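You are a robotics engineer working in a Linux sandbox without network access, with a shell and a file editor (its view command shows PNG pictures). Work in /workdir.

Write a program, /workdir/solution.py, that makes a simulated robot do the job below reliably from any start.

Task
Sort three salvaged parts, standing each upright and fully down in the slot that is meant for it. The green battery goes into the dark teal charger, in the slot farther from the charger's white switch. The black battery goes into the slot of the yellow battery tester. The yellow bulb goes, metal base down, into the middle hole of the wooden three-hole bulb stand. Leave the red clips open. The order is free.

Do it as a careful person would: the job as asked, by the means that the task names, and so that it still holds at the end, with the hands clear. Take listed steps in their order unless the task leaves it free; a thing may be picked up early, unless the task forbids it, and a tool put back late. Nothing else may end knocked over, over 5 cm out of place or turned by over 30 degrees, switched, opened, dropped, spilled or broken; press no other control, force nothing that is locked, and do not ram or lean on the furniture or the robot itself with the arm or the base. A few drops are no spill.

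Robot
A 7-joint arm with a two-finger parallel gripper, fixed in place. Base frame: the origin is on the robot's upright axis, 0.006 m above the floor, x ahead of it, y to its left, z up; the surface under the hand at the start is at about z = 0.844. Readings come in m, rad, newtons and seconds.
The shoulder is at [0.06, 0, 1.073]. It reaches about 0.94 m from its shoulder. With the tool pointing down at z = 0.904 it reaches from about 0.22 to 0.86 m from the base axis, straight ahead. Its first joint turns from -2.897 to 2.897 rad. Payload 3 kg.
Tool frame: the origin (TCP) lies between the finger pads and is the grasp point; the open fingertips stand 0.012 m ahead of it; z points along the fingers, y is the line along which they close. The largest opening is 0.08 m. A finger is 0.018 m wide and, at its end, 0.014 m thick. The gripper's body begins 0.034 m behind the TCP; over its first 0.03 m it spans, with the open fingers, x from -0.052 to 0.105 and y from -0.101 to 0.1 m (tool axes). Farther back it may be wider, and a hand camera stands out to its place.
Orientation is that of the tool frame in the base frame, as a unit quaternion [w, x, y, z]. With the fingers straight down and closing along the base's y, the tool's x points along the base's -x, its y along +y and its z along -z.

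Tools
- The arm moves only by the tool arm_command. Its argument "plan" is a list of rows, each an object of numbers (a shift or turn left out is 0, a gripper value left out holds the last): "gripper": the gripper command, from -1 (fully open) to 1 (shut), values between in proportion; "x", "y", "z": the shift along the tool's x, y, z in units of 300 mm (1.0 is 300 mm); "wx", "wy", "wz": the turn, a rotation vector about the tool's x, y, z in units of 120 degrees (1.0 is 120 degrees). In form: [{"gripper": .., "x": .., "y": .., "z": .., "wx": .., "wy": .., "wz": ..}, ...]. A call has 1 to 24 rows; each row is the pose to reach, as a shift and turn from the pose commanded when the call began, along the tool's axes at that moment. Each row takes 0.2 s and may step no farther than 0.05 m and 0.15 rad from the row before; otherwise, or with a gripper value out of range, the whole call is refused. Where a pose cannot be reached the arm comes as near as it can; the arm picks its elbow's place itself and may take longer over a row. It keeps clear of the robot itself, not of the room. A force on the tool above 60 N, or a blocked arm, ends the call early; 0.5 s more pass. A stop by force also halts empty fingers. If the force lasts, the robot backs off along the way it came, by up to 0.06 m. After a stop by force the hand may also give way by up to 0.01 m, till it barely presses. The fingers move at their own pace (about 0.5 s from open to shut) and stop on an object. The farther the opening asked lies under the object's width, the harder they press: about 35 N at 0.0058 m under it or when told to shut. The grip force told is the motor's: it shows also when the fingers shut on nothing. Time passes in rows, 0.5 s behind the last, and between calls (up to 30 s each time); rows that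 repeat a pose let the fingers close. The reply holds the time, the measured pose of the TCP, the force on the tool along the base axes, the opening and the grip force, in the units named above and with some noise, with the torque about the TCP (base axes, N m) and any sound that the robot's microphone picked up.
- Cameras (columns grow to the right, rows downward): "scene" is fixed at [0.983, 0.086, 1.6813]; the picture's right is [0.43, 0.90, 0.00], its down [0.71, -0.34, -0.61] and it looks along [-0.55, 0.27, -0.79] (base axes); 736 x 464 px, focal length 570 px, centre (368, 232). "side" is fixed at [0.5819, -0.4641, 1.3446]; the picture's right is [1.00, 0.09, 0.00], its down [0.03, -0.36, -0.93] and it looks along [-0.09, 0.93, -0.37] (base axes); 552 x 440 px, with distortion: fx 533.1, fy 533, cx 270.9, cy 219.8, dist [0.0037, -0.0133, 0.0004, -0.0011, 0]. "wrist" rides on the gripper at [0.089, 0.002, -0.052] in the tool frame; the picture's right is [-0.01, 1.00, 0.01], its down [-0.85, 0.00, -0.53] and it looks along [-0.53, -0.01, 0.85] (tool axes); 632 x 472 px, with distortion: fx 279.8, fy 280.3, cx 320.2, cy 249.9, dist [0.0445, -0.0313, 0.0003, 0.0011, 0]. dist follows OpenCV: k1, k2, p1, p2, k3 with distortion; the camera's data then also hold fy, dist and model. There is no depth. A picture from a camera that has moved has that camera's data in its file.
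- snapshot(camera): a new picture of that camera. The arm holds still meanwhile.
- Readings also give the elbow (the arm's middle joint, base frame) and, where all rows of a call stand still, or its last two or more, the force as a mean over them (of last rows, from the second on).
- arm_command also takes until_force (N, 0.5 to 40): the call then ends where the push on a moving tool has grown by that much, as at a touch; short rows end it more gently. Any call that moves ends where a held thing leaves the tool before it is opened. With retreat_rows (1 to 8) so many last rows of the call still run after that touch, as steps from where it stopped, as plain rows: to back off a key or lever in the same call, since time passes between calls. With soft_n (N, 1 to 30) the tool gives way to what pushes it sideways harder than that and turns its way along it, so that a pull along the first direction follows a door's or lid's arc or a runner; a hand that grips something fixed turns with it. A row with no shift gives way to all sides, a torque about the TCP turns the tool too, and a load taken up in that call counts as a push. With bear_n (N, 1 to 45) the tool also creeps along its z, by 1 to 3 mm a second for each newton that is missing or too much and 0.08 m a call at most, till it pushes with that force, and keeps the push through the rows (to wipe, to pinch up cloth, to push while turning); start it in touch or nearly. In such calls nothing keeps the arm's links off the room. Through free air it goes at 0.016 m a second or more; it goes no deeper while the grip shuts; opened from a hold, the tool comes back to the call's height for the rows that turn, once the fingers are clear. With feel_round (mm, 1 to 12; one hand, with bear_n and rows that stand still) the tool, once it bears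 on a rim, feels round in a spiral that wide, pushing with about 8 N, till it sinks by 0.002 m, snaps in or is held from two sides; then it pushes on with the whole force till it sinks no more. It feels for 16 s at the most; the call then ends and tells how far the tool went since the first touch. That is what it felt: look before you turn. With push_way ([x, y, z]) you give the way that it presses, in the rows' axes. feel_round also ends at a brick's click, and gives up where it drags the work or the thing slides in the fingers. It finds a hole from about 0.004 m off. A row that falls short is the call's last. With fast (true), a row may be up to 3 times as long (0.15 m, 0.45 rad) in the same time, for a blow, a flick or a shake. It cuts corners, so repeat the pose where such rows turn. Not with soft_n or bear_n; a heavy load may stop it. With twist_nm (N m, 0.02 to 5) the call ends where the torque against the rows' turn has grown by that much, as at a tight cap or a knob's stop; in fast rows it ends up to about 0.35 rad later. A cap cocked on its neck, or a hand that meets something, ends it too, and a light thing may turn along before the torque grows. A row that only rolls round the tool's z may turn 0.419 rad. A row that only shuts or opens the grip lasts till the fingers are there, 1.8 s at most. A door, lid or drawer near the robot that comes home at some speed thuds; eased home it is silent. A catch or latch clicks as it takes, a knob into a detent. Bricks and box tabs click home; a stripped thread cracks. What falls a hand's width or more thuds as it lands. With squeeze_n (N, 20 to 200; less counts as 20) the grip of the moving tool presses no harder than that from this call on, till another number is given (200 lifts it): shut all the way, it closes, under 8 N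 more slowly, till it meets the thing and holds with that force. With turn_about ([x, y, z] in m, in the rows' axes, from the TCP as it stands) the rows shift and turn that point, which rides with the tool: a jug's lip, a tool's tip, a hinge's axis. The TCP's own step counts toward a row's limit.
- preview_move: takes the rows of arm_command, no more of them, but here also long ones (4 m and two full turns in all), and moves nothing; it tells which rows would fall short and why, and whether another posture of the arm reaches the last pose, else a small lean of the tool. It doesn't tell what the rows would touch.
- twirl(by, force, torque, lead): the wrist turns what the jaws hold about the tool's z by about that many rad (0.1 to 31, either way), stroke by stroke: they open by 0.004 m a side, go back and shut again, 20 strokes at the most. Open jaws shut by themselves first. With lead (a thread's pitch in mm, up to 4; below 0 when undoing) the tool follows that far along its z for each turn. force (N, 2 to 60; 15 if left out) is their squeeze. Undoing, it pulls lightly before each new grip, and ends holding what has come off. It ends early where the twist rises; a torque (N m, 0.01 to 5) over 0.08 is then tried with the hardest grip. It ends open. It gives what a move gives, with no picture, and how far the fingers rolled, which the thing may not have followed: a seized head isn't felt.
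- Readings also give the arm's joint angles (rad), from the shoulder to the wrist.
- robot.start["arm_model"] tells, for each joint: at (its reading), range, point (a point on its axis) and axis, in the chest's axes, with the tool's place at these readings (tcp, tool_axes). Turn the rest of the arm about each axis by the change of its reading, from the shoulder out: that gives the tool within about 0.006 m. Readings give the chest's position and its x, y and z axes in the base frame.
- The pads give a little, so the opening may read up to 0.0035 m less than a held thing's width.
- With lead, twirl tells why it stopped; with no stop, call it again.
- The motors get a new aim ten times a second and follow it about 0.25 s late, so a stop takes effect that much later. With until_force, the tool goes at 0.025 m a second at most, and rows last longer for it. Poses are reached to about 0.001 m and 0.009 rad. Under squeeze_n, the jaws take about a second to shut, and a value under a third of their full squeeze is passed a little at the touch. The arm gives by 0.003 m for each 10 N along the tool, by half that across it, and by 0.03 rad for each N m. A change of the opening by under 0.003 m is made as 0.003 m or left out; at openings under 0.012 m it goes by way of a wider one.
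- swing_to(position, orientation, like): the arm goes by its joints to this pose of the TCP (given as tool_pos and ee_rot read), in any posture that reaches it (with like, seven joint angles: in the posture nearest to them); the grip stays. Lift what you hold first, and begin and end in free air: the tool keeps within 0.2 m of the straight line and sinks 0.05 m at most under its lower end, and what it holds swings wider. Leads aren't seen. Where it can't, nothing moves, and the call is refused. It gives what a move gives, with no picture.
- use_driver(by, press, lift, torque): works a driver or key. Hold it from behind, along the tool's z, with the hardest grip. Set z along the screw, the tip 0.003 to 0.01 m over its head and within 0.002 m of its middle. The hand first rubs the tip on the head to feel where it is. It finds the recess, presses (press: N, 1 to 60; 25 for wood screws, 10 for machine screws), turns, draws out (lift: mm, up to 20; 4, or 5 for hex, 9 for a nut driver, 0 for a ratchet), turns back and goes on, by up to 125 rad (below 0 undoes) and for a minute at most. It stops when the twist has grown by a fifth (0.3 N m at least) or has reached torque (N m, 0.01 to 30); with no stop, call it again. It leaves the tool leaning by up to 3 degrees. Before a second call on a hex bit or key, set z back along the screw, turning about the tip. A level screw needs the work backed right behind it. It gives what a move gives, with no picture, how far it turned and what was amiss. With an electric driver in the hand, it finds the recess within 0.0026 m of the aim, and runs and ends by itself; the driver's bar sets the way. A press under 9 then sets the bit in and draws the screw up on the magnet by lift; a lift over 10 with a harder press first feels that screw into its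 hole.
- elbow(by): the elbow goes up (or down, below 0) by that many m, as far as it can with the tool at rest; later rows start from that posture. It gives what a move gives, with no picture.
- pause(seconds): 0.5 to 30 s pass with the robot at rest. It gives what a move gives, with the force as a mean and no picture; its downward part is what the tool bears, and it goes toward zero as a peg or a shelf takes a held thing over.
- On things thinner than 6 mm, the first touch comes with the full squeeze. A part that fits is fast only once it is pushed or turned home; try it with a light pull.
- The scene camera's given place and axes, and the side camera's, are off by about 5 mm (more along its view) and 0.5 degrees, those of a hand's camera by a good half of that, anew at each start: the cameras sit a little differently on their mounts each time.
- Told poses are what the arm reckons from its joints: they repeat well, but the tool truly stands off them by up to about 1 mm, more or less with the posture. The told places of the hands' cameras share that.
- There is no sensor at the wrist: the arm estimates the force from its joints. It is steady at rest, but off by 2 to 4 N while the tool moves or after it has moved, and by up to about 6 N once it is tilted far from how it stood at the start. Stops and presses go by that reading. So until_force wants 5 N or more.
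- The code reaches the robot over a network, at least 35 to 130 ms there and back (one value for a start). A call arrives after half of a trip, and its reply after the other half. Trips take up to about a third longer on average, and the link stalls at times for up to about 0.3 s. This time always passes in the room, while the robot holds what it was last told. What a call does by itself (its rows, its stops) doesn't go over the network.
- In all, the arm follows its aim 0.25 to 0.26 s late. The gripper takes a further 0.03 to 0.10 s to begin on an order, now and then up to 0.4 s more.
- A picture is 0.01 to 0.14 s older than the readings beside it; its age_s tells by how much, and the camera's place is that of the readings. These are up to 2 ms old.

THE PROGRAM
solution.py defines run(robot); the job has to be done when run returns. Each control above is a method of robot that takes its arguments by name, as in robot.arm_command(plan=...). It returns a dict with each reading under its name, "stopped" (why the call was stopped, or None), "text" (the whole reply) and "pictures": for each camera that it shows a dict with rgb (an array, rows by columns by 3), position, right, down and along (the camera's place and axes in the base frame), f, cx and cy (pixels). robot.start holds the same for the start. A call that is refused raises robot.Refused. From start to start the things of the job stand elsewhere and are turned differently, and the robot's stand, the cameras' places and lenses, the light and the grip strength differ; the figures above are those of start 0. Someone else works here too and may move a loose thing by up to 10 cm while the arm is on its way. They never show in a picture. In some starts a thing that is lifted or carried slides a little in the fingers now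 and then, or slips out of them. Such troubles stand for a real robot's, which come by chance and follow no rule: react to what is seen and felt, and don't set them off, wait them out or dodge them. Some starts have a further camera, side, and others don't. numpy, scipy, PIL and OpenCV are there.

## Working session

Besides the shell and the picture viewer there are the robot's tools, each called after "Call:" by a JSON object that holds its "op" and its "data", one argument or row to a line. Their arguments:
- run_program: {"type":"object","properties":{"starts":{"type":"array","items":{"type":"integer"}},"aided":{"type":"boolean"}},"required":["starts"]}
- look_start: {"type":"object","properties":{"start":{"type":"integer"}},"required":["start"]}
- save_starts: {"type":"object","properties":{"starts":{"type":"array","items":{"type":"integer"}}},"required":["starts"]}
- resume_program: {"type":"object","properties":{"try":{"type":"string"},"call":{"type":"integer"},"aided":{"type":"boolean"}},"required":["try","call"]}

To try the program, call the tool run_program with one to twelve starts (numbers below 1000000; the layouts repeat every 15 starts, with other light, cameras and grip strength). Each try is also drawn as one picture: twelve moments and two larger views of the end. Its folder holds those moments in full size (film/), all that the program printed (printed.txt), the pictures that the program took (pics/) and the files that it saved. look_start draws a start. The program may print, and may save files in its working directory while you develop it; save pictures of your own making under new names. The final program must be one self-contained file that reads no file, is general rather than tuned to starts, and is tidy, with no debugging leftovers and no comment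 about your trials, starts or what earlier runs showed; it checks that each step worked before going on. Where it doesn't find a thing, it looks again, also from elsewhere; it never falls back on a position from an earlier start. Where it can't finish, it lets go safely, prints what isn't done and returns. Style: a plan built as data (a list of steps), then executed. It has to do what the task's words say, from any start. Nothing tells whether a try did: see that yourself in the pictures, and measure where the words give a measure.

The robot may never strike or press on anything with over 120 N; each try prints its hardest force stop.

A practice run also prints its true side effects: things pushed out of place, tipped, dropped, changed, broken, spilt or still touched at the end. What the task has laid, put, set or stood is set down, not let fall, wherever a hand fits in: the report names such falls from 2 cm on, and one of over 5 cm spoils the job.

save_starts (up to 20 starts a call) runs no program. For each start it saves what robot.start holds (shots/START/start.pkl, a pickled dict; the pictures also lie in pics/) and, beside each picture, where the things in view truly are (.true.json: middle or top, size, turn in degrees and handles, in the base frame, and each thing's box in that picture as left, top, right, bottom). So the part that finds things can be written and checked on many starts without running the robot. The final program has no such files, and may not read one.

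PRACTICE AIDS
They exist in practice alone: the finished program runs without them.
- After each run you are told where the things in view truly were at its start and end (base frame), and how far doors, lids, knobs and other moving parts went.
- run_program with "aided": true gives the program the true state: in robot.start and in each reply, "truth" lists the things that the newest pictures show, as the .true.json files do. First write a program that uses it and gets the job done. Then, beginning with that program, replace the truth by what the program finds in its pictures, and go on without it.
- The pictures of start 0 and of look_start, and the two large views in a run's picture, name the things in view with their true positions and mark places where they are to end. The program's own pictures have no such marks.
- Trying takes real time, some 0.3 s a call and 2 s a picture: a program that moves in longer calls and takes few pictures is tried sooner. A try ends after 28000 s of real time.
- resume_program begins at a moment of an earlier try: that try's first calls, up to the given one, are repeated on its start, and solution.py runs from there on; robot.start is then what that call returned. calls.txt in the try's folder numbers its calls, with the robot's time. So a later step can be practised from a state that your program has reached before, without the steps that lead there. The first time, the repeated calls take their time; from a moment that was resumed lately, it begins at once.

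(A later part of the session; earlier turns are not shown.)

```bash
cd /workdir/dev; cat parts/f_find* parts/g_bench* parts/h_mover*
```

```text
# ---------------------------------------------------------------- finding things roughly

WOOD = (190, 145, 85)
# What a box-like thing looks like from above: patches (left, right, front, back in mm; colour),
# the first of which holds the rest.
CHARGER_TOP = [(-28, 118, -68, 28, (48, 66, 73)), (-15, 61, -58, -34, (140, 150, 130)),
               (86, 104, -22, 6, (195, 193, 185)), (-8, 8, -8, 8, (32, 40, 44)), (32, 48, -8, 8, (32, 40, 44))]
TESTER_TOP = [(-41, 41, -94, 22, (190, 140, 35)), (-31, 31, -53, -27, (150, 158, 132)),
              (-25, 25, -46, -34, (115, 122, 104)), (-15, 15, -85, -67, (72, 68, 62)), (-12, 12, -12, 14, (48, 42, 36))]
RED_BOX_TOP = [(-62, 62, -54, 54, (160, 130, 90)), (-46, 46, -38, 38, (140, 28, 22))]
TRAY_TOP = [(-118, 118, -83, 83, (170, 132, 84)), (-100, 100, -65, 65, (108, 108, 104))]
# Heights over the table.
CHARGER_HEIGHT, TESTER_HEIGHT, STAND_HEIGHT = 0.034, 0.028, 0.012
RED_BOX_HEIGHT, LAMP_HEIGHT, TRAY_HEIGHT = 0.06, 0.04, 0.02
Spot = namedtuple("Spot", "score pose")


def tones(rgb):
    """Lightness, redness and yellowness as logarithms, so that light and colour cast only add."""
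    red, green, blue = np.moveaxis(np.log(np.maximum(rgb, 0) + np.float32(14)), -1, 0)
    return np.stack([(red + green) / 2, red - green, (red + green) / 2 - blue], axis=-1).astype(np.float32)


def greyness(tone):
    return ramp(np.hypot(tone[..., 1] - 0.03, tone[..., 2] - 0.08), 0.35, 0.2)


def tones_at(view, points):
    """The tones at a table of points, and whether the view shows each."""
    pixels = view.project(points)
    seen = view.shows(pixels, 1)
    if view.tool:
        seen[seen] = ~behind_hand(view.camera.p, points[seen], view.tool, view.opening)
    return tones(view.colours(pixels)), seen


def level_grid(centre, reach, cell, height):
    steps = np.arange(-round(reach / cell), round(reach / cell) + 1) * cell
    x, y = np.meshgrid(centre[0] + steps, centre[1] + steps)
    return np.stack([x, y, np.full(x.shape, height)], axis=-1)


def wood_tone(view, table):
    """The usual tone of the table top in this view."""
    plan, seen = tones_at(view, level_grid(view.camera.p, 1.2, 0.02, table))
    plan = plan[seen & (plan[..., 2] > 0.3) & (plan[..., 1] > 0) & (plan[..., 1] < plan[..., 2])]
    return np.median(plan, axis=0) if len(plan) > 10 else tones(np.array(WOOD))


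def best_apart(places, scores, spacing, axes=np.eye(3), count=8):
    """The best few of the places that lie apart from each other."""
    spots = []
    while len(spots) < count and scores.max(initial=0) > 0.1:
        best = np.argmax(scores)
        spots.append(Spot(scores[best], Pose(places[best], axes)))
        scores = scores * (apart(places, places[best]) >= spacing)
    return spots


def best_spots(places, score, *how):
    scores = [score(places[k:k + 4000, None]) for k in range(0, len(places), 4000)]
    return best_apart(places, np.concatenate([np.zeros(0)] + scores), *how)


def spot_top(patches, height, view, table, centre, reach):
    """Where the top of a box-like thing matches the view best."""
    cell = 0.004 if reach > 0.3 else 0.002
    left, right, front, back = patches[0][:4]
    paint = np.zeros((back - front, right - left, 3), np.float32)
    for x0, x1, y0, y1, colour in patches:
        paint[y0 - front:y1 - front, x0 - left:x1 - left] = colour
    size = round((right - left) / 1000 / cell), round((back - front) / 1000 / cell)
    pattern = tones(cv2.resize(cv2.GaussianBlur(paint, (0, 0), 2), size, interpolation=cv2.INTER_AREA))
    pattern -= pattern.mean(axis=(0, 1))
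    own_spread = 3 * np.mean(pattern ** 2)

    grid = level_grid(centre, reach + 0.12, cell, table + height)
    plan, seen = tones_at(view, grid)
    if seen.sum() < size[0] * size[1]:
        return []
    plan[~seen] = np.median(plan[seen], axis=0)
    plan = cv2.GaussianBlur(np.dstack([plan, seen.astype(np.float32)]), (0, 0), 0.002 / cell)
    hull = cv2.convexHull(np.argwhere(seen)[:, ::-1].astype(np.float32))[:, 0]

    def window_mean(image):
        return cv2.blur(image, size, anchor=(0, 0))[:image.shape[0] - size[1] + 1, :image.shape[1] - size[0] + 1]

    def squared(image):
        return np.einsum("ijk,ijk->ij", image, image)

    def match(yaw):
        axes = turn(UP * yaw)
        flat = axes[:2, :2]
        corner = flat @ (hull @ flat).min(axis=0)
        extent = np.maximum(np.ptp(hull @ flat, axis=0).astype(int), size)
        turned = cv2.warpAffine(plan, np.column_stack([flat, corner]), extent.tolist(),
                                flags=cv2.INTER_LINEAR | cv2.WARP_INVERSE_MAP)
        image, means = np.ascontiguousarray(turned[..., :3]), window_mean(turned)
        spread = np.maximum(window_mean(squared(image)) - squared(means[..., :3]), 0.4 * own_spread)
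        score = cv2.matchTemplate(image, pattern, cv2.TM_CCORR) / (size[0] * size[1])
        score = score / np.sqrt(own_spread * spread) * (means[..., 3] > 0.8)
        row, column = np.unravel_index(np.argmax(score), score.shape)
        origin = grid[0, 0, :2] + cell * (corner + flat @ [column - 0.5, row - 0.5]) - flat @ [left, front] / 1000
        return Spot(score[row, column], Pose(np.r_[origin, table + height], axes))

    best = Spot(0, Pose(centre, np.eye(3)))
    for turns in (np.arange(-180, 180, 8), np.arange(-4, 5)):
        best = max(map(match, bearing(best.pose.R[:, 0]) + np.radians(turns)), key=lambda spot: spot.score)
    return [Spot(ramp(best.score, 0.35, 0.85), best.pose)]


def spot_globes(yellow, height, view, table, centre, reach):
    """Round outlines of a bulb's size that are yellow, or else white or grey, inside."""
    wood = wood_tone(view, table)
    angles = np.arange(20)[:, None] * np.pi / 10

    def likeness(tone):
        if yellow:
            return ramp(tone[..., 2] - wood[2], 0.0, 0.2) * ramp(tone[..., 1] - 0.35 * tone[..., 2], 0.2, 0.05)
        return greyness(tone) * ramp(tone[..., 0] - wood[0], -0.8, -0.5)

    def score(middle):
        ahead = unit(middle - view.camera.p)
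        across = unit(np.cross(ahead, view.camera.R[:, 1]))
        around = GLOBE_RADIUS * (np.cos(angles) * across + np.sin(angles) * np.cross(ahead, across))
        inner, seen = tones_at(view, middle + 0.8 * around)
        core, outer = (tones(view.colours(view.project(middle + k * around))) for k in (0.35, 1.2))
        contrast = ramp(np.linalg.norm((inner - outer) * [0.5, 1, 1], axis=2), 0.05, 0.3)
        even = ramp(np.linalg.norm((inner - np.median(inner, axis=1)[:, None]) * [0.4, 1, 0.6], axis=2), 0.35, 0.15)
        return np.mean(contrast * even * likeness(inner) * seen, axis=1) * ramp(likeness(core).mean(axis=1), 0.2, 0.7)

    grid = level_grid(centre, reach, 0.004, table + height)
    tone, seen = tones_at(view, grid)
    return best_spots(grid[seen & (likeness(tone) > 0.2)], score, 0.04)


def slack_of(pose):
    """How far a part may be shifted and turned from a rough pose."""
    return [0.008, 0.008, 0.003, 0, 0, 0] if upright(pose) else [0.003, 0.003, 0.005, 0.06, 0.06, 0]


def with_outline(part, spots, view):
    """Moves spots onto the part's outline in the view, and weighs them by how much of it is there."""
    for spot in spots:
        fit = Fit(THINGS[part].edges, spot.pose, slack_of(spot.pose), [view])
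        adjust([fit], (6, 2, 0))
        yield Spot(np.sqrt(spot.score) * ramp(fit.support(), 0.3, 0.8), fit.pose)


def spot_bulb(view, *where, lying=False):
    """The yellow bulb, in the lamp's socket or in the stand, or else lying on the table."""
    if lying:
        axes = [unit(heading(angle) + 0.24 * UP) for angle in np.radians(np.arange(0, 360, 12))]
        spots = [Spot(spot.score, Pose(spot.pose.p, least_turn(UP, axis)))
                 for spot in spot_globes(True, GLOBE_RADIUS, view, *where)[:3] for axis in axes]
    else:
        spots = [spot for floor in (LAMP_HEIGHT, STAND_HEIGHT) for spot in spot_globes(True, floor - BULB_FOOT, view, *where)]
    return list(with_outline("yellow bulb", spots, view))


def spot_stand(*where):
    """The stand's middle hole lies halfway between the two pale bulbs in it."""
    spots = []
    for a, b in itertools.combinations(spot_globes(False, STAND_HEIGHT - BULB_FOOT, *where), 2):
        spacing = ramp(abs(apart(a.pose.p, b.pose.p) - 2 * HOLE_SPACING), 0.03, 0.012)
        pose = Pose((a.pose.p + b.pose.p) / 2 + BULB_FOOT * UP, turn(UP * bearing(a.pose.p - b.pose.p)))
        spots.append(Spot(a.score * b.score * spacing, pose))
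    return spots


def spot_battery(green, view, table, centre, reach, lying=False):
    """Green, or else black, rods of a battery's size with a silver end."""
    wood = wood_tone(view, table)

    def depth_of_colour(tone):
        return -2.5 * tone[..., 1] if green else wood[0] - tone[..., 0]

    def likeness(tone):
        if green:
            return ramp(tone[..., 1], -0.03, -0.15) * ramp(tone[..., 2], -0.12, 0.0)
        return ramp(tone[..., 1], -0.17, -0.08) * greyness(tone) * ramp(depth_of_colour(tone), 0.1, 0.5)

    def score(axis, origin):
        side = unit(np.cross(axis, view.camera.p - origin))
        front = origin + 0.006 * np.cross(side, axis)
        rows = front + np.linspace(BATTERY_FOOT + 0.004, BATTERY_CAP - 0.004, 6)[:, None] * axis
        across = np.array([tones(view.colours(view.project(rows + k * side)))
                           for k in (-0.0105, -0.005, -0.0025, 0.0, 0.0025, 0.005, 0.0105)])
        depth = depth_of_colour(across)
        sleeve = np.minimum(depth[1:3].max(axis=0), depth[4:6].max(axis=0)) / 2 + depth[1:6].max(axis=0) / 2
        narrow = ramp(sleeve - np.maximum(depth[0], depth[6]), 0.05, 0.6).mean(axis=1)
        ends, seen = tones_at(view, front + np.array([[-0.002], [0.001], [0.004], [BATTERY_FOOT - 0.007]]) * axis)
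        paler = ramp(np.median(sleeve, axis=1)[:, None] - depth_of_colour(ends), 0.05, 0.6)
        silver = np.mean(greyness(ends[:, :3]) * paler[:, :3], axis=1)
        return narrow * likeness(across[1:6].mean(axis=(0, 2))) * silver * (0.6 + 0.4 * paler[:, 3]) * seen.all(axis=1)

    grid = level_grid(centre, reach, 0.003 if reach > 0.3 else 0.002, table + (0.011 if lying else 0.025))
    tone, shown = tones_at(view, grid)
    ridge = cv2.morphologyEx(depth_of_colour(tone).astype(np.float32), cv2.MORPH_TOPHAT, np.ones((11, 11)))
    middles = grid[ndimage.binary_dilation(shown & (likeness(tone) > 0.3) & (ridge > 0.25), iterations=2)]
    axes = [heading(angle) for angle in np.radians(np.arange(0, 360, 12))] if lying else [UP]
    spots = [spot for axis in axes for spot in best_spots(middles + 0.02 * axis, partial(score, axis), 0.009, least_turn(UP, axis), 16)]
    return list(with_outline("black battery", sorted(spots, key=lambda spot: -spot.score)[:30], view))


def has_colour(part, fit):
    """Tells a part from things of the same shape but of another colour."""
    heights = np.linspace(-0.01, 0.01, 9) if PARTS[part] is BULB else np.linspace(-0.036, -0.009, 9)
    axis, seen = fit.pose.R[:, 2], []
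    for view in fit.views:
        side = unit(np.cross(axis, view.camera.p - fit.pose.p))
        front = fit.pose.p + 0.006 * np.cross(side, axis) + heights[:, None] * axis
        seen.append(np.median(tones_at(view, front + np.linspace(-0.004, 0.004, 5)[:, None, None] * side)[0], axis=(0, 1)))
    _, redness, yellowness = np.min(seen, axis=0)
    note("colour", part, round(redness, 2), round(yellowness, 2))
    return {"green battery": redness < -0.16, "black battery": redness > -0.16, "yellow bulb": yellowness > 0.4}[part]


# edges, body and spot tell what a thing is like; middle is where to look at, from that distance.
Thing = namedtuple("Thing", "edges body spot middle distance")
THINGS = {
    "charger": Thing(charger_edges, CHARGER_BODY, partial(spot_top, CHARGER_TOP, CHARGER_HEIGHT), (0.03, -0.02, 0.01), 0.2),
    "tester": Thing(tester_edges, TESTER_BODY, partial(spot_top, TESTER_TOP, TESTER_HEIGHT), (0, -0.025, 0.01), 0.19),
    "bulb stand": Thing(stand_edges, STAND_BODY, spot_stand, (0, 0, 0.02), 0.25),
    "red box": Thing(None, RED_BOX_BODY, partial(spot_top, RED_BOX_TOP, RED_BOX_HEIGHT), (0, 0, 0), 0.25),
    "tray": Thing(tray_edges, NO_SPHERES, partial(spot_top, TRAY_TOP, TRAY_HEIGHT), (0, 0, 0), 0.22),
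    "green battery": Thing(battery_edges, BATTERY_BODY, partial(spot_battery, True), (0, 0, -0.01), 0.17),
    "black battery": Thing(battery_edges, BATTERY_BODY, partial(spot_battery, False), (0, 0, -0.01), 0.17),
    "yellow bulb": Thing(bulb_edges, BULB_BODY, spot_bulb, (0, 0, 0), 0.19),
}

# How a part is handled. waist: the height on its axis by which it is held; in_hand: that point in the tool frame;
# play: how loosely it sits there; slips: how it may have slid along its axis and turned about its x and y;
# stand_offs: shifts from the slot at which the camera sees both; grips: the hand's pitch, its roll and its yaw
# against the holder's back, in degrees; lying_pitches: the hand's pitch over a part that has fallen over.
Part = namedtuple("Part", "foot top width opening push waist in_hand play slips stand_offs grips lying_pitches")
BATTERY = Part(BATTERY_FOOT, BATTERY_NUB, width=0.014, opening=0.036, push=45, waist=-0.0085, in_hand=(0.002, 0, 0),
               play=(0.001, 0.0003, 0.004, 0.003, 0.04, 0),
               slips=list(itertools.product((0, 0.012, 0.016, 0.008, 0.02, 0.004, 0.024, -0.004), [0], (0, -0.06, 0.06))),
               stand_offs=[(-0.055, 0, 0.05), (-0.03, 0.045, 0.05), (-0.03, -0.045, 0.05), (0, 0.06, 0.06), (0, -0.06, 0.06)],
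               grips=[(pitch, 0, 0) for pitch in range(10, 47, 3)], lying_pitches=(-18, -15))
BULB = Part(BULB_FOOT, GLOBE_RADIUS, width=0.06, opening=0.08, push=15, waist=0.0, in_hand=(0, 0, 0.003),
            play=(0.003, 0.003, 0.004, 0.06, 0.07, 0),
            slips=list(itertools.product((0, 0.005), (0, -0.1, 0.1, -0.2, 0.2, -0.3, 0.3), (0, -0.12, 0.12))),
            stand_offs=[(0, 0, 0.12)],
            grips=[(0, side * roll, -side * 90) for side in (1, -1) for roll in range(10, 38, 3)], lying_pitches=(-22, -12, 0))
PARTS = {"green battery": BATTERY, "black battery": BATTERY, "yellow bulb": BULB}


# ---------------------------------------------------------------- what is known of the bench

class Bench:
    """The places of the things, as the pictures have shown them."""

    ENOUGH_SUPPORT = 0.5
    NEAR, FARTHEST = 0.13, 0.98

    def __init__(self):
        self.table = 0.85
        self.poses = {}
        self.may_lie = set()
        self.wall = NO_SPHERES
        self.mount = Mount()

    def bodies(self, without=None):
        return np.vstack([NO_SPHERES] + [placed(THINGS[name].body, pose)
                                         for name, pose in self.poses.items() if name != without])

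    def room(self, without=None, raised=0.0, more=NO_SPHERES):
        return Room(np.vstack([self.bodies(without), self.wall, more]), self.table + raised)

    def screens(self, name):
        """The tall things that may hide the named one."""
        spheres = self.bodies(name if name in PARTS else None)
        return spheres[spheres[:, 2] > self.table + 0.03]

    def possible(self, name, pose):
        """Tells whether a thing can be there: in reach, off the wall and, if a part, off the charger and the tester."""
        holders = [placed(THINGS[holder].body, self.poses[holder])
                   for holder in ("charger", "tester") if name in PARTS and holder in self.poses]
        return (np.hypot(*pose.p[:2]) < self.FARTHEST and apart(self.wall[:, :3], pose.p).min(initial=1) > 0.06
                and all(apart(body[:, :2], pose.p[:2]).min() > 0.014 for body in holders))

    def candidates(self, name, views, centre, reach):
        """Rough places of a thing, those first on which the views agree best."""
        spots = [THINGS[name].spot(view, self.table, centre, reach) for view in views]
        if name in self.may_lie:
            spots = [found + THINGS[name].spot(view, self.table, centre, reach, lying=True) for found, view in zip(spots, views)]
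        ranked = []
        for spot in itertools.chain(*spots):
            if spot.score > 0.05 and self.possible(name, spot.pose):
                votes = [max((other.score * np.exp(-(apart(other.pose.p, spot.pose.p) / 0.022) ** 2)
                              for other in others if other.pose.R[:, 2] @ spot.pose.R[:, 2] > 0.9), default=0)
                         for others in spots]
                ranked.append(Spot(sum(votes) - 0.8 * max(votes) + 0.1 * spot.score, spot.pose))
        best = []
        for spot in sorted(ranked, key=lambda spot: -spot.score):
            if spot.score > 0.1 and all(apart(spot.pose.p, other.pose.p) > 0.1 * reach for other in best):
                best.append(spot)
        note("candidates", name, len(views), [(round(float(s.score), 2), s.pose.p) for s in best[:3]])
        return [spot.pose for spot in best[:3]]

    def measure(self, name, views, guess, reaches=(14, 5, 2, 0, 0)):
        """Fits a thing to the views; None where it is not there."""
        edges, slack = THINGS[name].edges, slack_of(guess) if name in PARTS else [0.006, 0.006, 0.006, 0, 0, 0.1]
        if name in PARTS and upright(guess) and guess.p[2] + PARTS[name].foot > self.table + 0.009:
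            edges = partial(clear_of_collar, name)
        fit = Fit(edges, guess, slack, views, self.screens(name), weight=0.6)
        adjust([fit], reaches)
        note("measure", name, len(views), fit.pose.p, "moved", ((fit.pose.p - guess.p) * 1e3).round(1), "support %.2f" % fit.support(), "" if upright(guess) else fit.pose.R[:, 2], FIT=(name, fit))
        return fit if fit.support() > self.ENOUGH_SUPPORT else None

    def locate(self, name, views, guess):
        """Notes the place, near the guess, at which a thing fits the views best."""
        fits = [self.measure(name, views, place) for place in [guess] + self.candidates(name, views, guess.p, self.NEAR)]
        best = max((fit for fit in fits if fit and (name not in PARTS or has_colour(name, fit))), key=Fit.support, default=None)
        if best:
            self.poses[name] = best.pose
        return best

    def bare_places(self, views, near):
        """A few places on the table with nothing but wood round them, the roomiest and nearest first."""
        grid = level_grid(near, 0.5, 0.01, self.table)
        wood, shown = np.zeros((2, *grid.shape[:2]))
        for view in views:
            tone, seen = tones_at(view, grid)
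            shown += seen
            wood += seen & (np.linalg.norm((tone - wood_tone(view, self.table)) * [0.4, 1.5, 1], axis=2) < 0.25)
        room = 0.01 * ndimage.distance_transform_edt(np.pad((wood > 0.7 * shown) & (shown > 1), 1))[1:-1, 1:-1]
        merit = np.minimum(room, 0.08) * 10 - apart(grid, near)
        return [spot.pose.p for spot in best_apart(grid[room > 0.05], 0.5 + merit[room > 0.05], 0.05)]


# ---------------------------------------------------------------- getting about and looking

class Mover:
    """Takes the hand about the bench, clear of everything, and points its camera."""

    OVER_CLUTTER = 0.05

    def __init__(self, robot, bench):
        self.robot, self.bench, self.arm = robot, bench, Arm(robot)
        self.kinematics = self.arm.kinematics
        self.load, self.trail = NO_SPHERES, []
        self.camera = compose(invert(self.arm.pose), View(robot.start["pictures"]["wrist"]).camera)

    def outward(self, point):
        return bearing(point - self.kinematics.shoulder)

    def snap(self):
        picture = self.robot.snapshot(camera="wrist")["pictures"]["wrist"]
        return self.bench.mount.add(View(picture, self.arm.pose, self.arm.opening, placed(self.load, self.arm.pose)))

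    def snap_scene(self):
        return View(self.robot.snapshot(camera="scene")["pictures"]["scene"])

    def gap(self, room, joints):
        pose = self.kinematics.forward(joints)[0]
        return min(room.hand_gap(pose, self.arm.opening), room.links_gap(self.kinematics, joints),
                   room.spheres_gap(placed(self.load, pose)))

    def ways_out(self, joints):
        """Postures that lead, one after the other, from this one up into the free air near the robot."""
        pose = self.kinematics.forward(joints)[0]
        too_far = max(np.hypot(*(pose.p - self.kinematics.shoulder)[:2]) - 0.7, 0)
        too_low = max(self.bench.table + 0.22 - pose.p[2], 0)
        higher = self.kinematics.inverse(shifted(pose, too_low * UP - too_far * heading(self.outward(pose.p))), joints)
        folded = np.array([self.outward(pose.p), -0.1, 0.0, 2.05, 0.0, 1.15, joints[6]])
        return [way for way in (higher, folded) if way is not None]

    def route(self, goal, refused):
        """A short chain of postures to the goal that keeps clear and has no refused leg; it may begin by going back."""
        room, start = self.bench.room(raised=self.OVER_CLUTTER), self.arm.joints
        ends = [(self.kinematics.forward(joints)[0].p, self.gap(room, joints)) for joints in (start, goal)]

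        def clear(joints):
            at = self.kinematics.forward(joints)[0].p
            wanted = min([0.035] + [gap - 0.005 + 0.1 * apart(at, end) for end, gap in ends])
            return self.gap(room, joints) >= wanted

        def passable(a, b):
            between = np.linspace(a, b, 2 + int(np.abs(b - a).max() / 0.04))
            return not any(np.allclose([a, b], leg, atol=0.1) for leg in refused) and all(map(clear, between))

        for retraced in range(min(len(self.trail), 3) + 1):
            way_back = [start] + self.trail[::-1][:retraced]
            vias = self.ways_out(way_back[-1]) + self.ways_out(goal)[::-1]
            chains = [[*way_back, *chosen, goal] for count in range(5) for chosen in itertools.combinations(vias, count)]
            chains.sort(key=lambda chain: np.linalg.norm(np.diff(chain, axis=0), axis=1).sum() + 0.2 * len(chain))
            for chain in chains:
                if all(map(passable, chain, chain[1:])):
                    return chain
        raise NoWay("there is no free way for the arm")

    def travel(self, goal, joints=None):
        """Swings the arm to the goal, by another route wherever the robot refuses a leg."""
        joints = self.kinematics.posture(goal) if joints is None else joints
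        if joints is None:
            raise NoWay("a place is out of the arm's reach")
        refused = []
        while len(refused) < 6:
            chain = self.route(joints, refused)
            try:
                for leg in zip(chain, chain[1:]):
                    self.check(self.arm.swing(goal if leg[1] is joints else self.kinematics.forward(leg[1])[0], leg[1]))
                    self.trail.append(leg[0])
                note("travel", len(chain) - 1, self.arm.joints.round(2), "off", np.abs(self.arm.joints - joints).max().round(2))
                return
            except NoWay:
                refused.append(leg)
        raise NoWay("the robot refuses every way")

    def line(self, goal, **options):
        self.check(self.arm.line(goal, **options))

    def check(self, stopped):
        if len(self.load) and self.arm.opening < self.load[:, 3].max():
            raise PartLost("it slipped out of the fingers")
        if stopped:
            raise Trouble(f"a move ended early ({stopped})")
        if apart(self.arm.pose.p, self.arm.aim.p) > 0.005:
            raise Trouble("the arm did not get to where it was sent")

    def viewpoints(self, name, target, side, slant, yaw):
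        """Poses of the hand from which its camera sees the target, with how far each is from the one asked."""
        out, screens = self.outward(target), self.bench.screens(name) + [0, 0, 0, 0.008]
        lowest = -0.15 if self.load[:, 3].max(initial=0) > 0.02 else 0.08
        leans = np.array(list(itertools.product(np.arange(-6, 6) * np.pi / 6, np.arange(-1, 5) * 0.2, (-0.3, 0, 0.3))))
        all_axes = [hand_axes(out + yaw + turned, pitch, roll) for turned, pitch, roll in leans]
        for farther, steeper, aside in itertools.product((0, 0.25, 0.6), (0, 0.35), (0, -0.35, 0.5, 1.0, 1.5)):
            ahead, angle = heading(out + side + np.copysign(1, side) * aside), slant * (1 - steeper)
            sight = np.sin(angle) * ahead - np.cos(angle) * UP
            eye = target - THINGS[name].distance * (1 + farther) * sight
            if behind_spheres(eye, (target - 0.03 * sight)[None], screens)[0]:
                continue
            for lean, axes in zip(leans, all_axes):
                x, y, z = sight @ axes @ self.camera.R
                if abs(x) < 0.55 * z and -0.42 * z < y < lowest * z:
                    cost = 2 * farther + 2 * steeper + 0.4 * abs(aside) + 0.6 * np.abs(lean).sum() + np.hypot(x, y + 0.2)
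                    yield cost, Pose(eye - axes @ self.camera.p, axes)

    def look(self, name, pose, side, slant, yaw=-0.6):
        """Takes a picture of a thing; side and yaw are the sight's and the hand's angles against the way out."""
        room = self.bench.room(raised=self.OVER_CLUTTER)
        options = self.viewpoints(name, pose.p + pose.R @ THINGS[name].middle, side, slant, yaw)
        least, best = np.inf, None
        for cost, hand in sorted(options, key=lambda option: option[0]):
            if cost > least - 0.2:
                break
            joints = self.kinematics.posture(hand) if room.hand_gap(hand, self.arm.opening) > 0.025 else None
            if joints is not None and cost + 4 * self.kinematics.strain(joints) < least and self.gap(room, joints) > 0.025:
                least, best = cost + 4 * self.kinematics.strain(joints), (hand, joints)
        if not best:
            raise NoWay(f"there is no place from which to see the {name}")
        note("look", name, side, round(least, 2))
        self.travel(*best)
        return self.snap()

    def overview(self, angle, pitch):
        """Takes a wide picture of the bench, looking outward from high over its near side."""
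        place = self.kinematics.shoulder * [1, 1, 0] + 0.42 * heading(angle) + (self.bench.table + 0.3) * UP
        self.travel(Pose(place, hand_axes(angle + np.pi, pitch)))
        return self.snap()
```

View /workdir/start0/pics/000_scene.png

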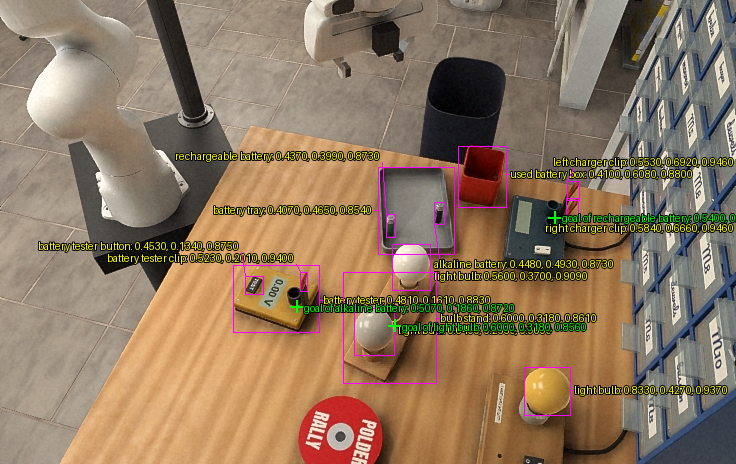

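```bash
cd /workdir; for r in runs/013_* runs/012_*; do echo == $r; grep "short\|height\|TROUBLE\|grip \[" $r/notes.txt | cut -c1-170; done; cat dev/rd.py; ls runs/013_start2
```

```text
== runs/013_start2
[29] grip [  0. -34. -90.] 0.63 pick yaw 86
[44] short -0.3 True [ 0.   2.3 -0.9] TRUE OFFSET [ 0.  0. 54.] tilt 3
[51] height -0.9
[60] grip [16.   0.  -7.5] 0.54 pick yaw -79
[69] TROUBLE it slid in the fingers
[72] short 0.0 True [-1.2  0.5  1.9] TRUE OFFSET [-10. 267.   1.] tilt 0
[82] grip [16.   0.  -7.5] 0.54 pick yaw -79
[96] short 3.4 False [-0.1 -0.3  0.4] TRUE OFFSET [ 0.  1. 29.] tilt 1
[103] height -0.1
[111] grip [34.   0.  -7.5] 0.54 pick yaw -64
[120] TROUBLE it slid in the fingers
[123] short 22.3 True [ 0.4 -0.9  3.8] TRUE OFFSET [-130. -241.   -4.] tilt 4
[127] short 22.2 True [-0.6 -1.6  2.3] TRUE OFFSET [-128. -241.   -4.] tilt 4
[131] short 22.3 True [ 0.4 -2.5  3.6] TRUE OFFSET [-129. -239.   -4.] tilt 4
[135] short 22.1 True [-0.5 -2.8  4. ] TRUE OFFSET [-130. -239.   -4.] tilt 4
[139] short 22.0 True [ 0.4 -2.3  3.4] TRUE OFFSET [-132. -241.   -4.] tilt 4
[143] short 22.0 True [-1.1 -1.1  4.1] TRUE OFFSET [-131. -243.   -4.] tilt 4
[147] short 21.9 True [-0.6 -0.6  3. ] TRUE OFFSET [-129. -243.   -4.] tilt 4
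[149] TROUBLE it could not be set down
[152] short 21.9 True [ 0.4 -1.   2.3] TRUE OFFSET [-130. -241.   -4.] tilt 4
[156] short 22.0 True [-1.1 -1.5  4.4] TRUE OFFSET [-128. -241.   -4.] tilt 3
[160] short 22.1 True [ 0.5 -1.7  4.1] TRUE OFFSET [-130. -239.   -4.] tilt 3
[164] short 22.0 True [ 0.7 -2.   4.6] TRUE OFFSET [-132. -240.   -4.] tilt 3
[168] short 21.8 True [ 0.4 -1.7  4.2] TRUE OFFSET [-133. -242.   -4.] tilt 3
[172] short 21.9 True [ 0.9 -0.4  4.6] TRUE OFFSET [-132. -243.   -4.] tilt 3
[176] short 21.9 True [ 0.8 -1.3  4.4] TRUE OFFSET [-130. -243.   -4.] tilt 3
[178] TROUBLE it could not be set down
[181] short 22.0 True [ 2.2 -2.3  4. ] TRUE OFFSET [-131. -242.   -4.] tilt 2
[185] short 21.8 True [ 1.3 -2.1  3.5] TRUE OFFSET [-129. -242.   -5.] tilt 2
[189] short 23.2 True [ 0.8 -2.3  4.1] TRUE OFFSET [-131. -240.   -5.] tilt 2
[193] short 23.0 True [ 0.8 -1.   3.1] TRUE OFFSET [-133. -240.   -5.] tilt 1
[197] short 23.0 True [ 1.3 -1.3  3.5] TRUE OFFSET [-134. -242.   -5.] tilt 1
[201] short 24.5 True [ 0.9 -1.9  4.3] TRUE OFFSET [-133. -244.   -5.] tilt 0
[205] short 24.3 True [ 0.1 -1.6  4. ] TRUE OFFSET [-132. -244.   -5.] tilt 0
[207] TROUBLE it could not be set down
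[210] short 24.5 True [ 0.1 -1.4  2.6] TRUE OFFSET [-132. -242.   -5.] tilt 0
[214] short 24.3 True [ 0.8 -0.7  3.1] TRUE OFFSET [-131. -243.   -5.] tilt 0
[218] short 24.4 True [-0.4 -1.4  3.9] TRUE OFFSET [-132. -241.   -5.] tilt 0
[222] short 24.6 True [ 0.1 -1.3  3.2] TRUE OFFSET [-134. -241.   -5.] tilt 0
[226] short 24.3 True [-1.2 -1.3  4. ] TRUE OFFSET [-135. -243.   -5.] tilt 0
[230] short 24.3 True [-0.8 -1.5  3.6] TRUE OFFSET [-134. -245.   -5.] tilt 0
[234] short 24.2 True [-0.1 -1.8  3.9] TRUE OFFSET [-132. -245.   -5.] tilt 0
[236] TROUBLE it could not be set down
[239] short 24.3 True [ 0.3 -1.4  4.5] TRUE OFFSET [-133. -244.   -5.] tilt 0
[243] short 24.4 True [-0.8 -2.1  4.6] TRUE OFFSET [-131. -244.   -5.] tilt 0
[247] short 24.3 True [-0.4 -2.5  2.9] TRUE OFFSET [-132. -242.   -5.] tilt 0
[251] short 24.1 True [ 0.2 -2.6  4.6] TRUE OFFSET [-134. -242.   -5.] tilt 0
[255] short 24.2 True [-0.8 -1.8  4.8] TRUE OFFSET [-135. -244.   -5.] tilt 0
[259] short 24.1 True [-0.4 -0.5  4.7] TRUE OFFSET [-134. -245.   -5.] tilt 0
[263] short 24.1 True [-0.2 -0.8  3.5] TRUE OFFSET [-132. -246.   -5.] tilt 0
[265] TROUBLE it could not be set down
[268] short 24.2 True [-0.3 -1.1  4.1] TRUE OFFSET [-133. -244.   -5.] tilt 0
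[272] short 24.0 True [-0.2 -1.2  4.7] TRUE OFFSET [-132. -244.   -5.] tilt 0
[276] short 24.1 True [ 0.8 -1.8  4.4] TRUE OFFSET [-133. -243.   -5.] tilt 0
[280] short 24.0 True [ 0.6 -3.2  4.4] TRUE OFFSET [-135. -243.   -5.] tilt 0
[284] short 24.1 True [ 0.7 -1.5  3.5] TRUE OFFSET [-135. -244.   -5.] tilt 0
[288] short 23.9 True [-0.2 -1.5  3.9] TRUE OFFSET [-134. -245.   -5.] tilt 0
[292] short 24.0 True [ 0.  -1.7  3.3] TRUE OFFSET [-132. -245.   -5.] tilt 0
[296] short 23.9 True [-0.1 -1.3  4.3] TRUE OFFSET [-133. -243.   -5.] tilt 0
[300] short 23.9 True [-0.2 -0.8  3.8] TRUE OFFSET [-135. -243.   -5.] tilt 0
[304] short 24.0 True [ 0.4 -2.4  5.3] TRUE OFFSET [-136. -245.   -5.] tilt 0
== runs/013_start49
[28] grip [  0. -31. -90.] 0.62 pick yaw 94
[42] short 17.5 True [ 0.4 -2.3  0.8] TRUE OFFSET [-2.  0. 71.] tilt 5
[46] TROUBLE it met the rim of the slot
[51] short -0.5 True [-1.  -1.   0.4] TRUE OFFSET [ 0. -1. 54.] tilt 0
[58] height -0.5
[66] grip [13.   0.  -7.5] 0.45 pick yaw -26
[81] short 2.7 False [-0.8 -0.3 -0.9] TRUE OFFSET [ 1.  0. 29.] tilt 1
[87] height 0.9
[96] grip [16.   0.  -7.5] 0.7 pick yaw -19
[111] short 2.7 False [ 0.2 -0.1 -1.7] TRUE OFFSET [ 1. -1. 28.] tilt 0
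[118] height 0.8
== runs/013_start56
[27] grip [  0.  -28.   97.5] 0.74 pick yaw 101
[41] short 0.9 True [1.9 1.8 1.5] TRUE OFFSET [-1.  1. 54.] tilt 0
[48] height 0.2
[57] grip [16.   0.  -7.5] 0.33 pick yaw -34
[72] short 3.2 False [ 1.7  1.3 -0.7] TRUE OFFSET [-1.  0. 28.] tilt 1
[79] height -0.6
[88] grip [16.   0.  -7.5] 0.67 pick yaw -41
[104] short 4.0 False [ 2.1 -0.3  1.9] TRUE OFFSET [ 1.  0. 29.] tilt 1
[111] height 0.6
== runs/012_start49
[27] grip [  0. -31. -90.] 0.62 pick yaw 94
[41] short 18.6 [-1.2 -0.4  1.3] [-0.04  0.5   0.01  1.6  -0.    1.56 -1.5 ] TRUE OFFSET [-5. -1. 75.] tilt 11
[45] TROUBLE it met the rim of the slot
[50] short 20.5 [-0.4 -0.4 -0.1] [-0.05  0.51  0.02  1.59 -0.    1.57 -1.5 ] TRUE OFFSET [-7.  0. 75.] tilt 16
[54] short 20.1 [-0.9 -1.7  0.2] [-0.05  0.51  0.02  1.58 -0.01  1.57 -1.5 ] TRUE OFFSET [-5.  0. 75.] tilt 16
[58] short 20.6 [-0.4 -1.1  1.6] [-0.05  0.51  0.02  1.59 -0.01  1.57 -1.5 ] TRUE OFFSET [-7.  1. 75.] tilt 16
[62] short 20.6 [-1.2 -0.7  0.5] [-0.05  0.5   0.02  1.6  -0.01  1.57 -1.5 ] TRUE OFFSET [-9.  2. 75.] tilt 16
[66] short 19.5 [ 0.2 -1.5  0.6] [-0.06  0.5   0.02  1.6  -0.01  1.57 -1.5 ] TRUE OFFSET [-11.  -1.  74.] tilt 16
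[70] short 20.4 [-0.9 -0.7  0.1] [-0.06  0.5   0.02  1.6  -0.01  1.57 -1.5 ] TRUE OFFSET [-9. -3. 75.] tilt 16
[74] short 20.4 [-0.2 -0.8  0.6] [-0.06  0.51  0.03  1.58 -0.01  1.57 -1.5 ] TRUE OFFSET [-6. -3. 75.] tilt 16
[78] TROUBLE it met the rim of the slot
[83] short 20.5 [ 0.  -1.6  0.8] [-0.07  0.5   0.04  1.59 -0.01  1.57 -1.5 ] TRUE OFFSET [-8. -1. 75.] tilt 16
[87] short 20.0 [-0.8 -0.2  0.5] [-0.07  0.51  0.04  1.58 -0.01  1.57 -1.5 ] TRUE OFFSET [-5.  0. 75.] tilt 16
[91] short 20.5 [ 0.1 -1.1  0.4] [-0.07  0.51  0.04  1.59 -0.01  1.57 -1.49] TRUE OFFSET [-6.  1. 75.] tilt 16
[95] short 20.9 [-0.7 -0.6  0.4] [-0.07  0.5   0.04  1.6  -0.01  1.57 -1.49] TRUE OFFSET [-9.  2. 75.] tilt 16
[99] short 20.2 [-0.2 -0.8  1. ] [-0.07  0.5   0.04  1.6  -0.01  1.56 -1.5 ] TRUE OFFSET [-10.  -1.  75.] tilt 16
[103] short 20.6 [ 0.9 -0.9  0. ] [-0.08  0.5   0.04  1.6  -0.01  1.57 -1.5 ] TRUE OFFSET [-9. -3. 75.] tilt 16
[107] short 20.6 [-0.2 -0.2  0.2] [-0.08  0.51  0.04  1.59 -0.01  1.57 -1.5 ] TRUE OFFSET [-6. -3. 75.] tilt 16
[111] TROUBLE it met the rim of the slot
[116] short 18.0 [-1.  -1.3  0.1] [-0.05  0.49  0.01  1.61  0.    1.55 -1.51] TRUE OFFSET [-6. -1. 75.] tilt 15
[120] short 17.4 [ 0.3 -1.2  1. ] [-0.05  0.5   0.01  1.59  0.    1.55 -1.51] TRUE OFFSET [-4. -1. 75.] tilt 15
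[124] short 17.8 [ 0.6 -1.2  0. ] [-0.05  0.5   0.02  1.6   0.    1.55 -1.51] TRUE OFFSET [-5.  1. 75.] tilt 15
[128] short 17.7 [1.  0.4 0.2] [-0.05  0.49  0.02  1.61  0.    1.55 -1.51] TRUE OFFSET [-7.  1. 75.] tilt 15
[132] short 17.9 [-0.2 -0.5  1. ] [-0.05  0.48  0.02  1.62  0.    1.54 -1.51] TRUE OFFSET [-9. -1. 75.] tilt 15
[136] short 18.2 [ 0.4 -1.3 -0.2] [-0.06  0.49  0.02  1.61 -0.    1.55 -1.51] TRUE OFFSET [-8. -4. 75.] tilt 15
[140] short 17.9 [ 0.1 -1.4  0.9] [-0.06  0.5   0.02  1.6  -0.    1.55 -1.51] TRUE OFFSET [-5. -3. 75.] tilt 15
[144] TROUBLE it met the rim of the slot
[149] short 19.2 [ 0.1 -0.8 -1.2] [-0.07  0.49  0.03  1.61  0.    1.53 -1.52] TRUE OFFSET [-5. -1. 75.] tilt 14
[153] short 18.4 [-0.4  0.2 -0.4] [-0.07  0.5   0.03  1.6   0.    1.54 -1.52] TRUE OFFSET [-3.  0. 74.] tilt 14
[157] short 18.9 [-1.3 -0.6 -1.1] [-0.07  0.49  0.04  1.61  0.    1.53 -1.51] TRUE OFFSET [-4.  1. 75.] tilt 14
[161] short 19.5 [-1.   0.   0.4] [-0.07  0.48  0.04  1.62  0.    1.53 -1.51] TRUE OFFSET [-7.  2. 75.] tilt 14
[165] short 19.7 [ 0.  -0.8  0.3] [-0.08  0.48  0.04  1.63  0.    1.53 -1.52] TRUE OFFSET [-8. -1. 75.] tilt 14
[169] short 19.5 [-0.3 -0.5  0.5] [-0.08  0.48  0.04  1.62  0.    1.53 -1.52] TRUE OFFSET [-7. -3. 75.] tilt 14
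[173] short 18.9 [-0.7 -0.2  0.2] [-0.08  0.49  0.04  1.61  0.    1.53 -1.52] TRUE OFFSET [-4. -3. 75.] tilt 14
[177] TROUBLE it met the rim of the slot
[182] short 20.1 [-0.4 -1.4 -0.1] [-0.06  0.48  0.01  1.62  0.03  1.53 -1.53] TRUE OFFSET [-6.  0. 75.] tilt 14
[186] short 19.5 [ 0.4  0.2 -0.2] [-0.06  0.49  0.01  1.61  0.03  1.53 -1.53] TRUE OFFSET [-3.  0. 74.] tilt 14
[190] short 20.0 [-0.1 -0.4  0.5] [-0.06  0.49  0.01  1.61  0.03  1.53 -1.53] TRUE OFFSET [-4.  2. 75.] tilt 14
[194] short 20.6 [ 0.2 -1.7  0.2] [-0.06  0.48  0.02  1.63  0.03  1.53 -1.53] TRUE OFFSET [-7.  2. 75.] tilt 14
[198] short 20.5 [ 0.5 -0.8  0.3] [-0.06  0.48  0.02  1.63  0.02  1.53 -1.53] TRUE OFFSET [-8.  0. 75.] tilt 14
[202] short 20.5 [ 0.1 -0.7  0.7] [-0.06  0.48  0.02  1.62  0.02  1.53 -1.54] TRUE OFFSET [-7. -3. 75.] tilt 14
[206] short 20.1 [ 0.4 -1.2 -0.2] [-0.06  0.49  0.02  1.61  0.02  1.53 -1.53] TRUE OFFSET [-4. -2. 75.] tilt 14
[210] TROUBLE it met the rim of the slot
[225] grip [13.   0.  -7.5] 0.51 pick yaw -19
[239] short -0.1 [0.5 0.4 0.4] [ 0.05 -0.23 -0.2   2.88 -0.11  0.24 -3.13] TRUE OFFSET [ 0. -1. 25.] tilt 0
[245] height 0.3
[254] grip [16.   0.  -7.5] 0.66 pick yaw -19
[269] short -0.6 [-0.2 -0.4  0.6] [ 0.33  0.97  0.01  1.03 -0.16  0.89 -2.64] TRUE OFFSET [ 0.  0. 25.] tilt 1
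[276] height -0.5
== runs/012_start55
[32] grip [  0.  -31.   97.5] 0.76 pick yaw 109
[47] short -1.0 [-0.2  1.1  3.8] [-0.47  0.16  0.04  2.32  1.01  0.47 -0.12] TRUE OFFSET [ 0.  0. 54.] tilt 0
[54] height -0.5
[64] grip [25.  0.  0.] 0.71 pick yaw -41
[79] short -0.0 [0.3 0.3 2.1] [-0.53 -0.14  0.04  2.76  1.05  0.31  1.5 ] TRUE OFFSET [ 1.  1. 25.] tilt 0
[87] height 0.1
[98] grip [19.   0.  -7.5] 0.64 pick yaw -34
[102] TROUBLE it has been moved
[112] grip [19.   0.  -7.5] 0.64 pick yaw -41
[116] TROUBLE it has been moved
[126] grip [19.   0.  -7.5] 0.64 pick yaw -34
[130] TROUBLE it has been moved
[140] grip [19.   0.  -7.5] 0.64 pick yaw -34
[144] TROUBLE it has been moved
[154] grip [19.   0.  -7.5] 0.64 pick yaw -34
[158] TROUBLE it has been moved
[168] grip [19.   0.  -7.5] 0.64 pick yaw -34
[172] TROUBLE it has been moved
== runs/012_start56
[27] grip [  0.  -28.   97.5] 0.75 pick yaw 101
[41] short 0.8 [ 0.1 -1.6 -0.8] [-0.23  0.14  0.08  2.37  0.71  0.38  0.3 ] TRUE OFFSET [ 0.  0. 54.] tilt 0
[48] height 0.7
[57] grip [16.   0.  -7.5] 0.45 pick yaw -34
[66] TROUBLE it slid too far down in the fingers
[77] grip [16.   0.  -7.5] 0.45 pick yaw -34
[87] TROUBLE it slipped out of the fingers
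[136] TROUBLE the black battery was not found
[184] TROUBLE the black battery was not found
[236] TROUBLE the black battery was not found
[280] TROUBLE the black battery was not found
[281] TROUBLE there is no free way for the arm
[282] TROUBLE there is no free way for the arm
[283] TROUBLE there is no free way for the arm
[284] TROUBLE there is no free way for the arm
[285] TROUBLE there is no free way for the arm
[286] TROUBLE there is no free way for the arm
== runs/012_start57
[27] grip [  0.  -31.   97.5] 0.77 pick yaw 101
[41] short -0.5 [-0.6 -0.1  1.2] [-0.35  0.15  0.05  2.31  0.92  0.49 -0.06] TRUE OFFSET [ 1.  1. 54.] tilt 0
[48] height -0.5
[58] grip [19.   0.   7.5] 0.57 pick yaw -41
[73] short -0.2 [1.7 2.  2.2] [-0.43 -0.15  0.09  2.76  0.71  0.33  1.87] TRUE OFFSET [ 0.  0. 25.] tilt 1
[81] height -0.3
[90] grip [16.   0.  -7.5] 0.66 pick yaw -19
[105] short -0.4 [-0.2  3.7  1.6] [ 0.21  0.74  0.    1.42 -0.11  0.7  -2.82] TRUE OFFSET [ 1.  0. 25.] tilt 0
[112] height -0.1
== runs/012_start58
[30] grip [   0.   37. -270.] 0.63 pick yaw -101
[45] short -0.4 [-0.8 -1.6  0.6] [-0.08  0.46 -0.02  1.75 -0.29  1.51  1.16] TRUE OFFSET [ 0. -1. 53.] tilt 0
[53] height -0.4
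[63] grip [13.   0.  -7.5] 0.45 pick yaw -26
[77] short -0.2 [ 0.7 -1.9 -0.5] [-0.22 -0.24 -0.17  2.88  0.06  0.27 -3.46] TRUE OFFSET [ 0.  0. 26.] tilt 0
[84] height -0.3
[94] grip [19.   0.  -7.5] 0.65 pick yaw -34
[98] TROUBLE it has been moved
[108] grip [16.   0.  -7.5] 0.65 pick yaw -19
[123] short -0.4 [-1.6 -2.3  1.7] [ 0.24  0.73  0.02  1.45 -0.15  0.69 -2.75] TRUE OFFSET [ 1.  0. 26.] tilt 1
[130] height -0.5
== runs/012_start59
[28] grip [  0. -34. -90.] 0.63 pick yaw 86
[43] short -0.7 [-0.1 -1.4  1. ] [-0.22  0.44  0.03  1.76 -0.1   1.46 -1.71] TRUE OFFSET [ 0. -1. 54.] tilt 0
[50] height -0.6
[59] grip [13.  0.  0.] 0.5 pick yaw -11
[73] short -0.7 [-0.8 -0.1  1.3] [-0.09 -0.22 -0.24  2.87  0.08  0.26 -3.53] TRUE OFFSET [ 0.  0. 25.] tilt 0
[80] height -0.4
[88] grip [19.   0.  -7.5] 0.61 pick yaw -64
[103] short -1.9 [-0.6 -0.6 -0.3] [ 0.16  0.83  0.03  1.29 -0.22  0.72 -2.62] TRUE OFFSET [ 0.  0. 25.] tilt 0
[110] height -0.4
import pickle,sys,numpy as np
run=sys.argv[1]; L=pickle.load(open(f'/workdir/runs/{run}/log.pkl','rb'))
for rng in sys.argv[2:]:
    a,b=map(int,rng.split('-'))
    for i in range(a,min(b+1,len(L))):
        n,kw,r=L[i]
        if 'tool_pos' in r:
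            t=[(x['name'][:5],np.round((np.array(x['centre'])-r['tool_pos'])*1e3,1).tolist()) for x in r.get('truth',[]) if x['name'] in('rechargeable battery','alkaline battery','light bulb') and np.linalg.norm(np.array(x['centre'])-r['tool_pos'])<.12]
            print(i,n[:5],r['time_s'],r['tool_pos'],r['gripper_width'],r['gripper_force'],r['wrist_force'],r['stopped'] or '',r.get('sound',''),t)
        else: print(i,n)
calls.txt
film
film.png
fits.pkl
log.pkl
notes.txt
pics
printed.txt
solution.py
```

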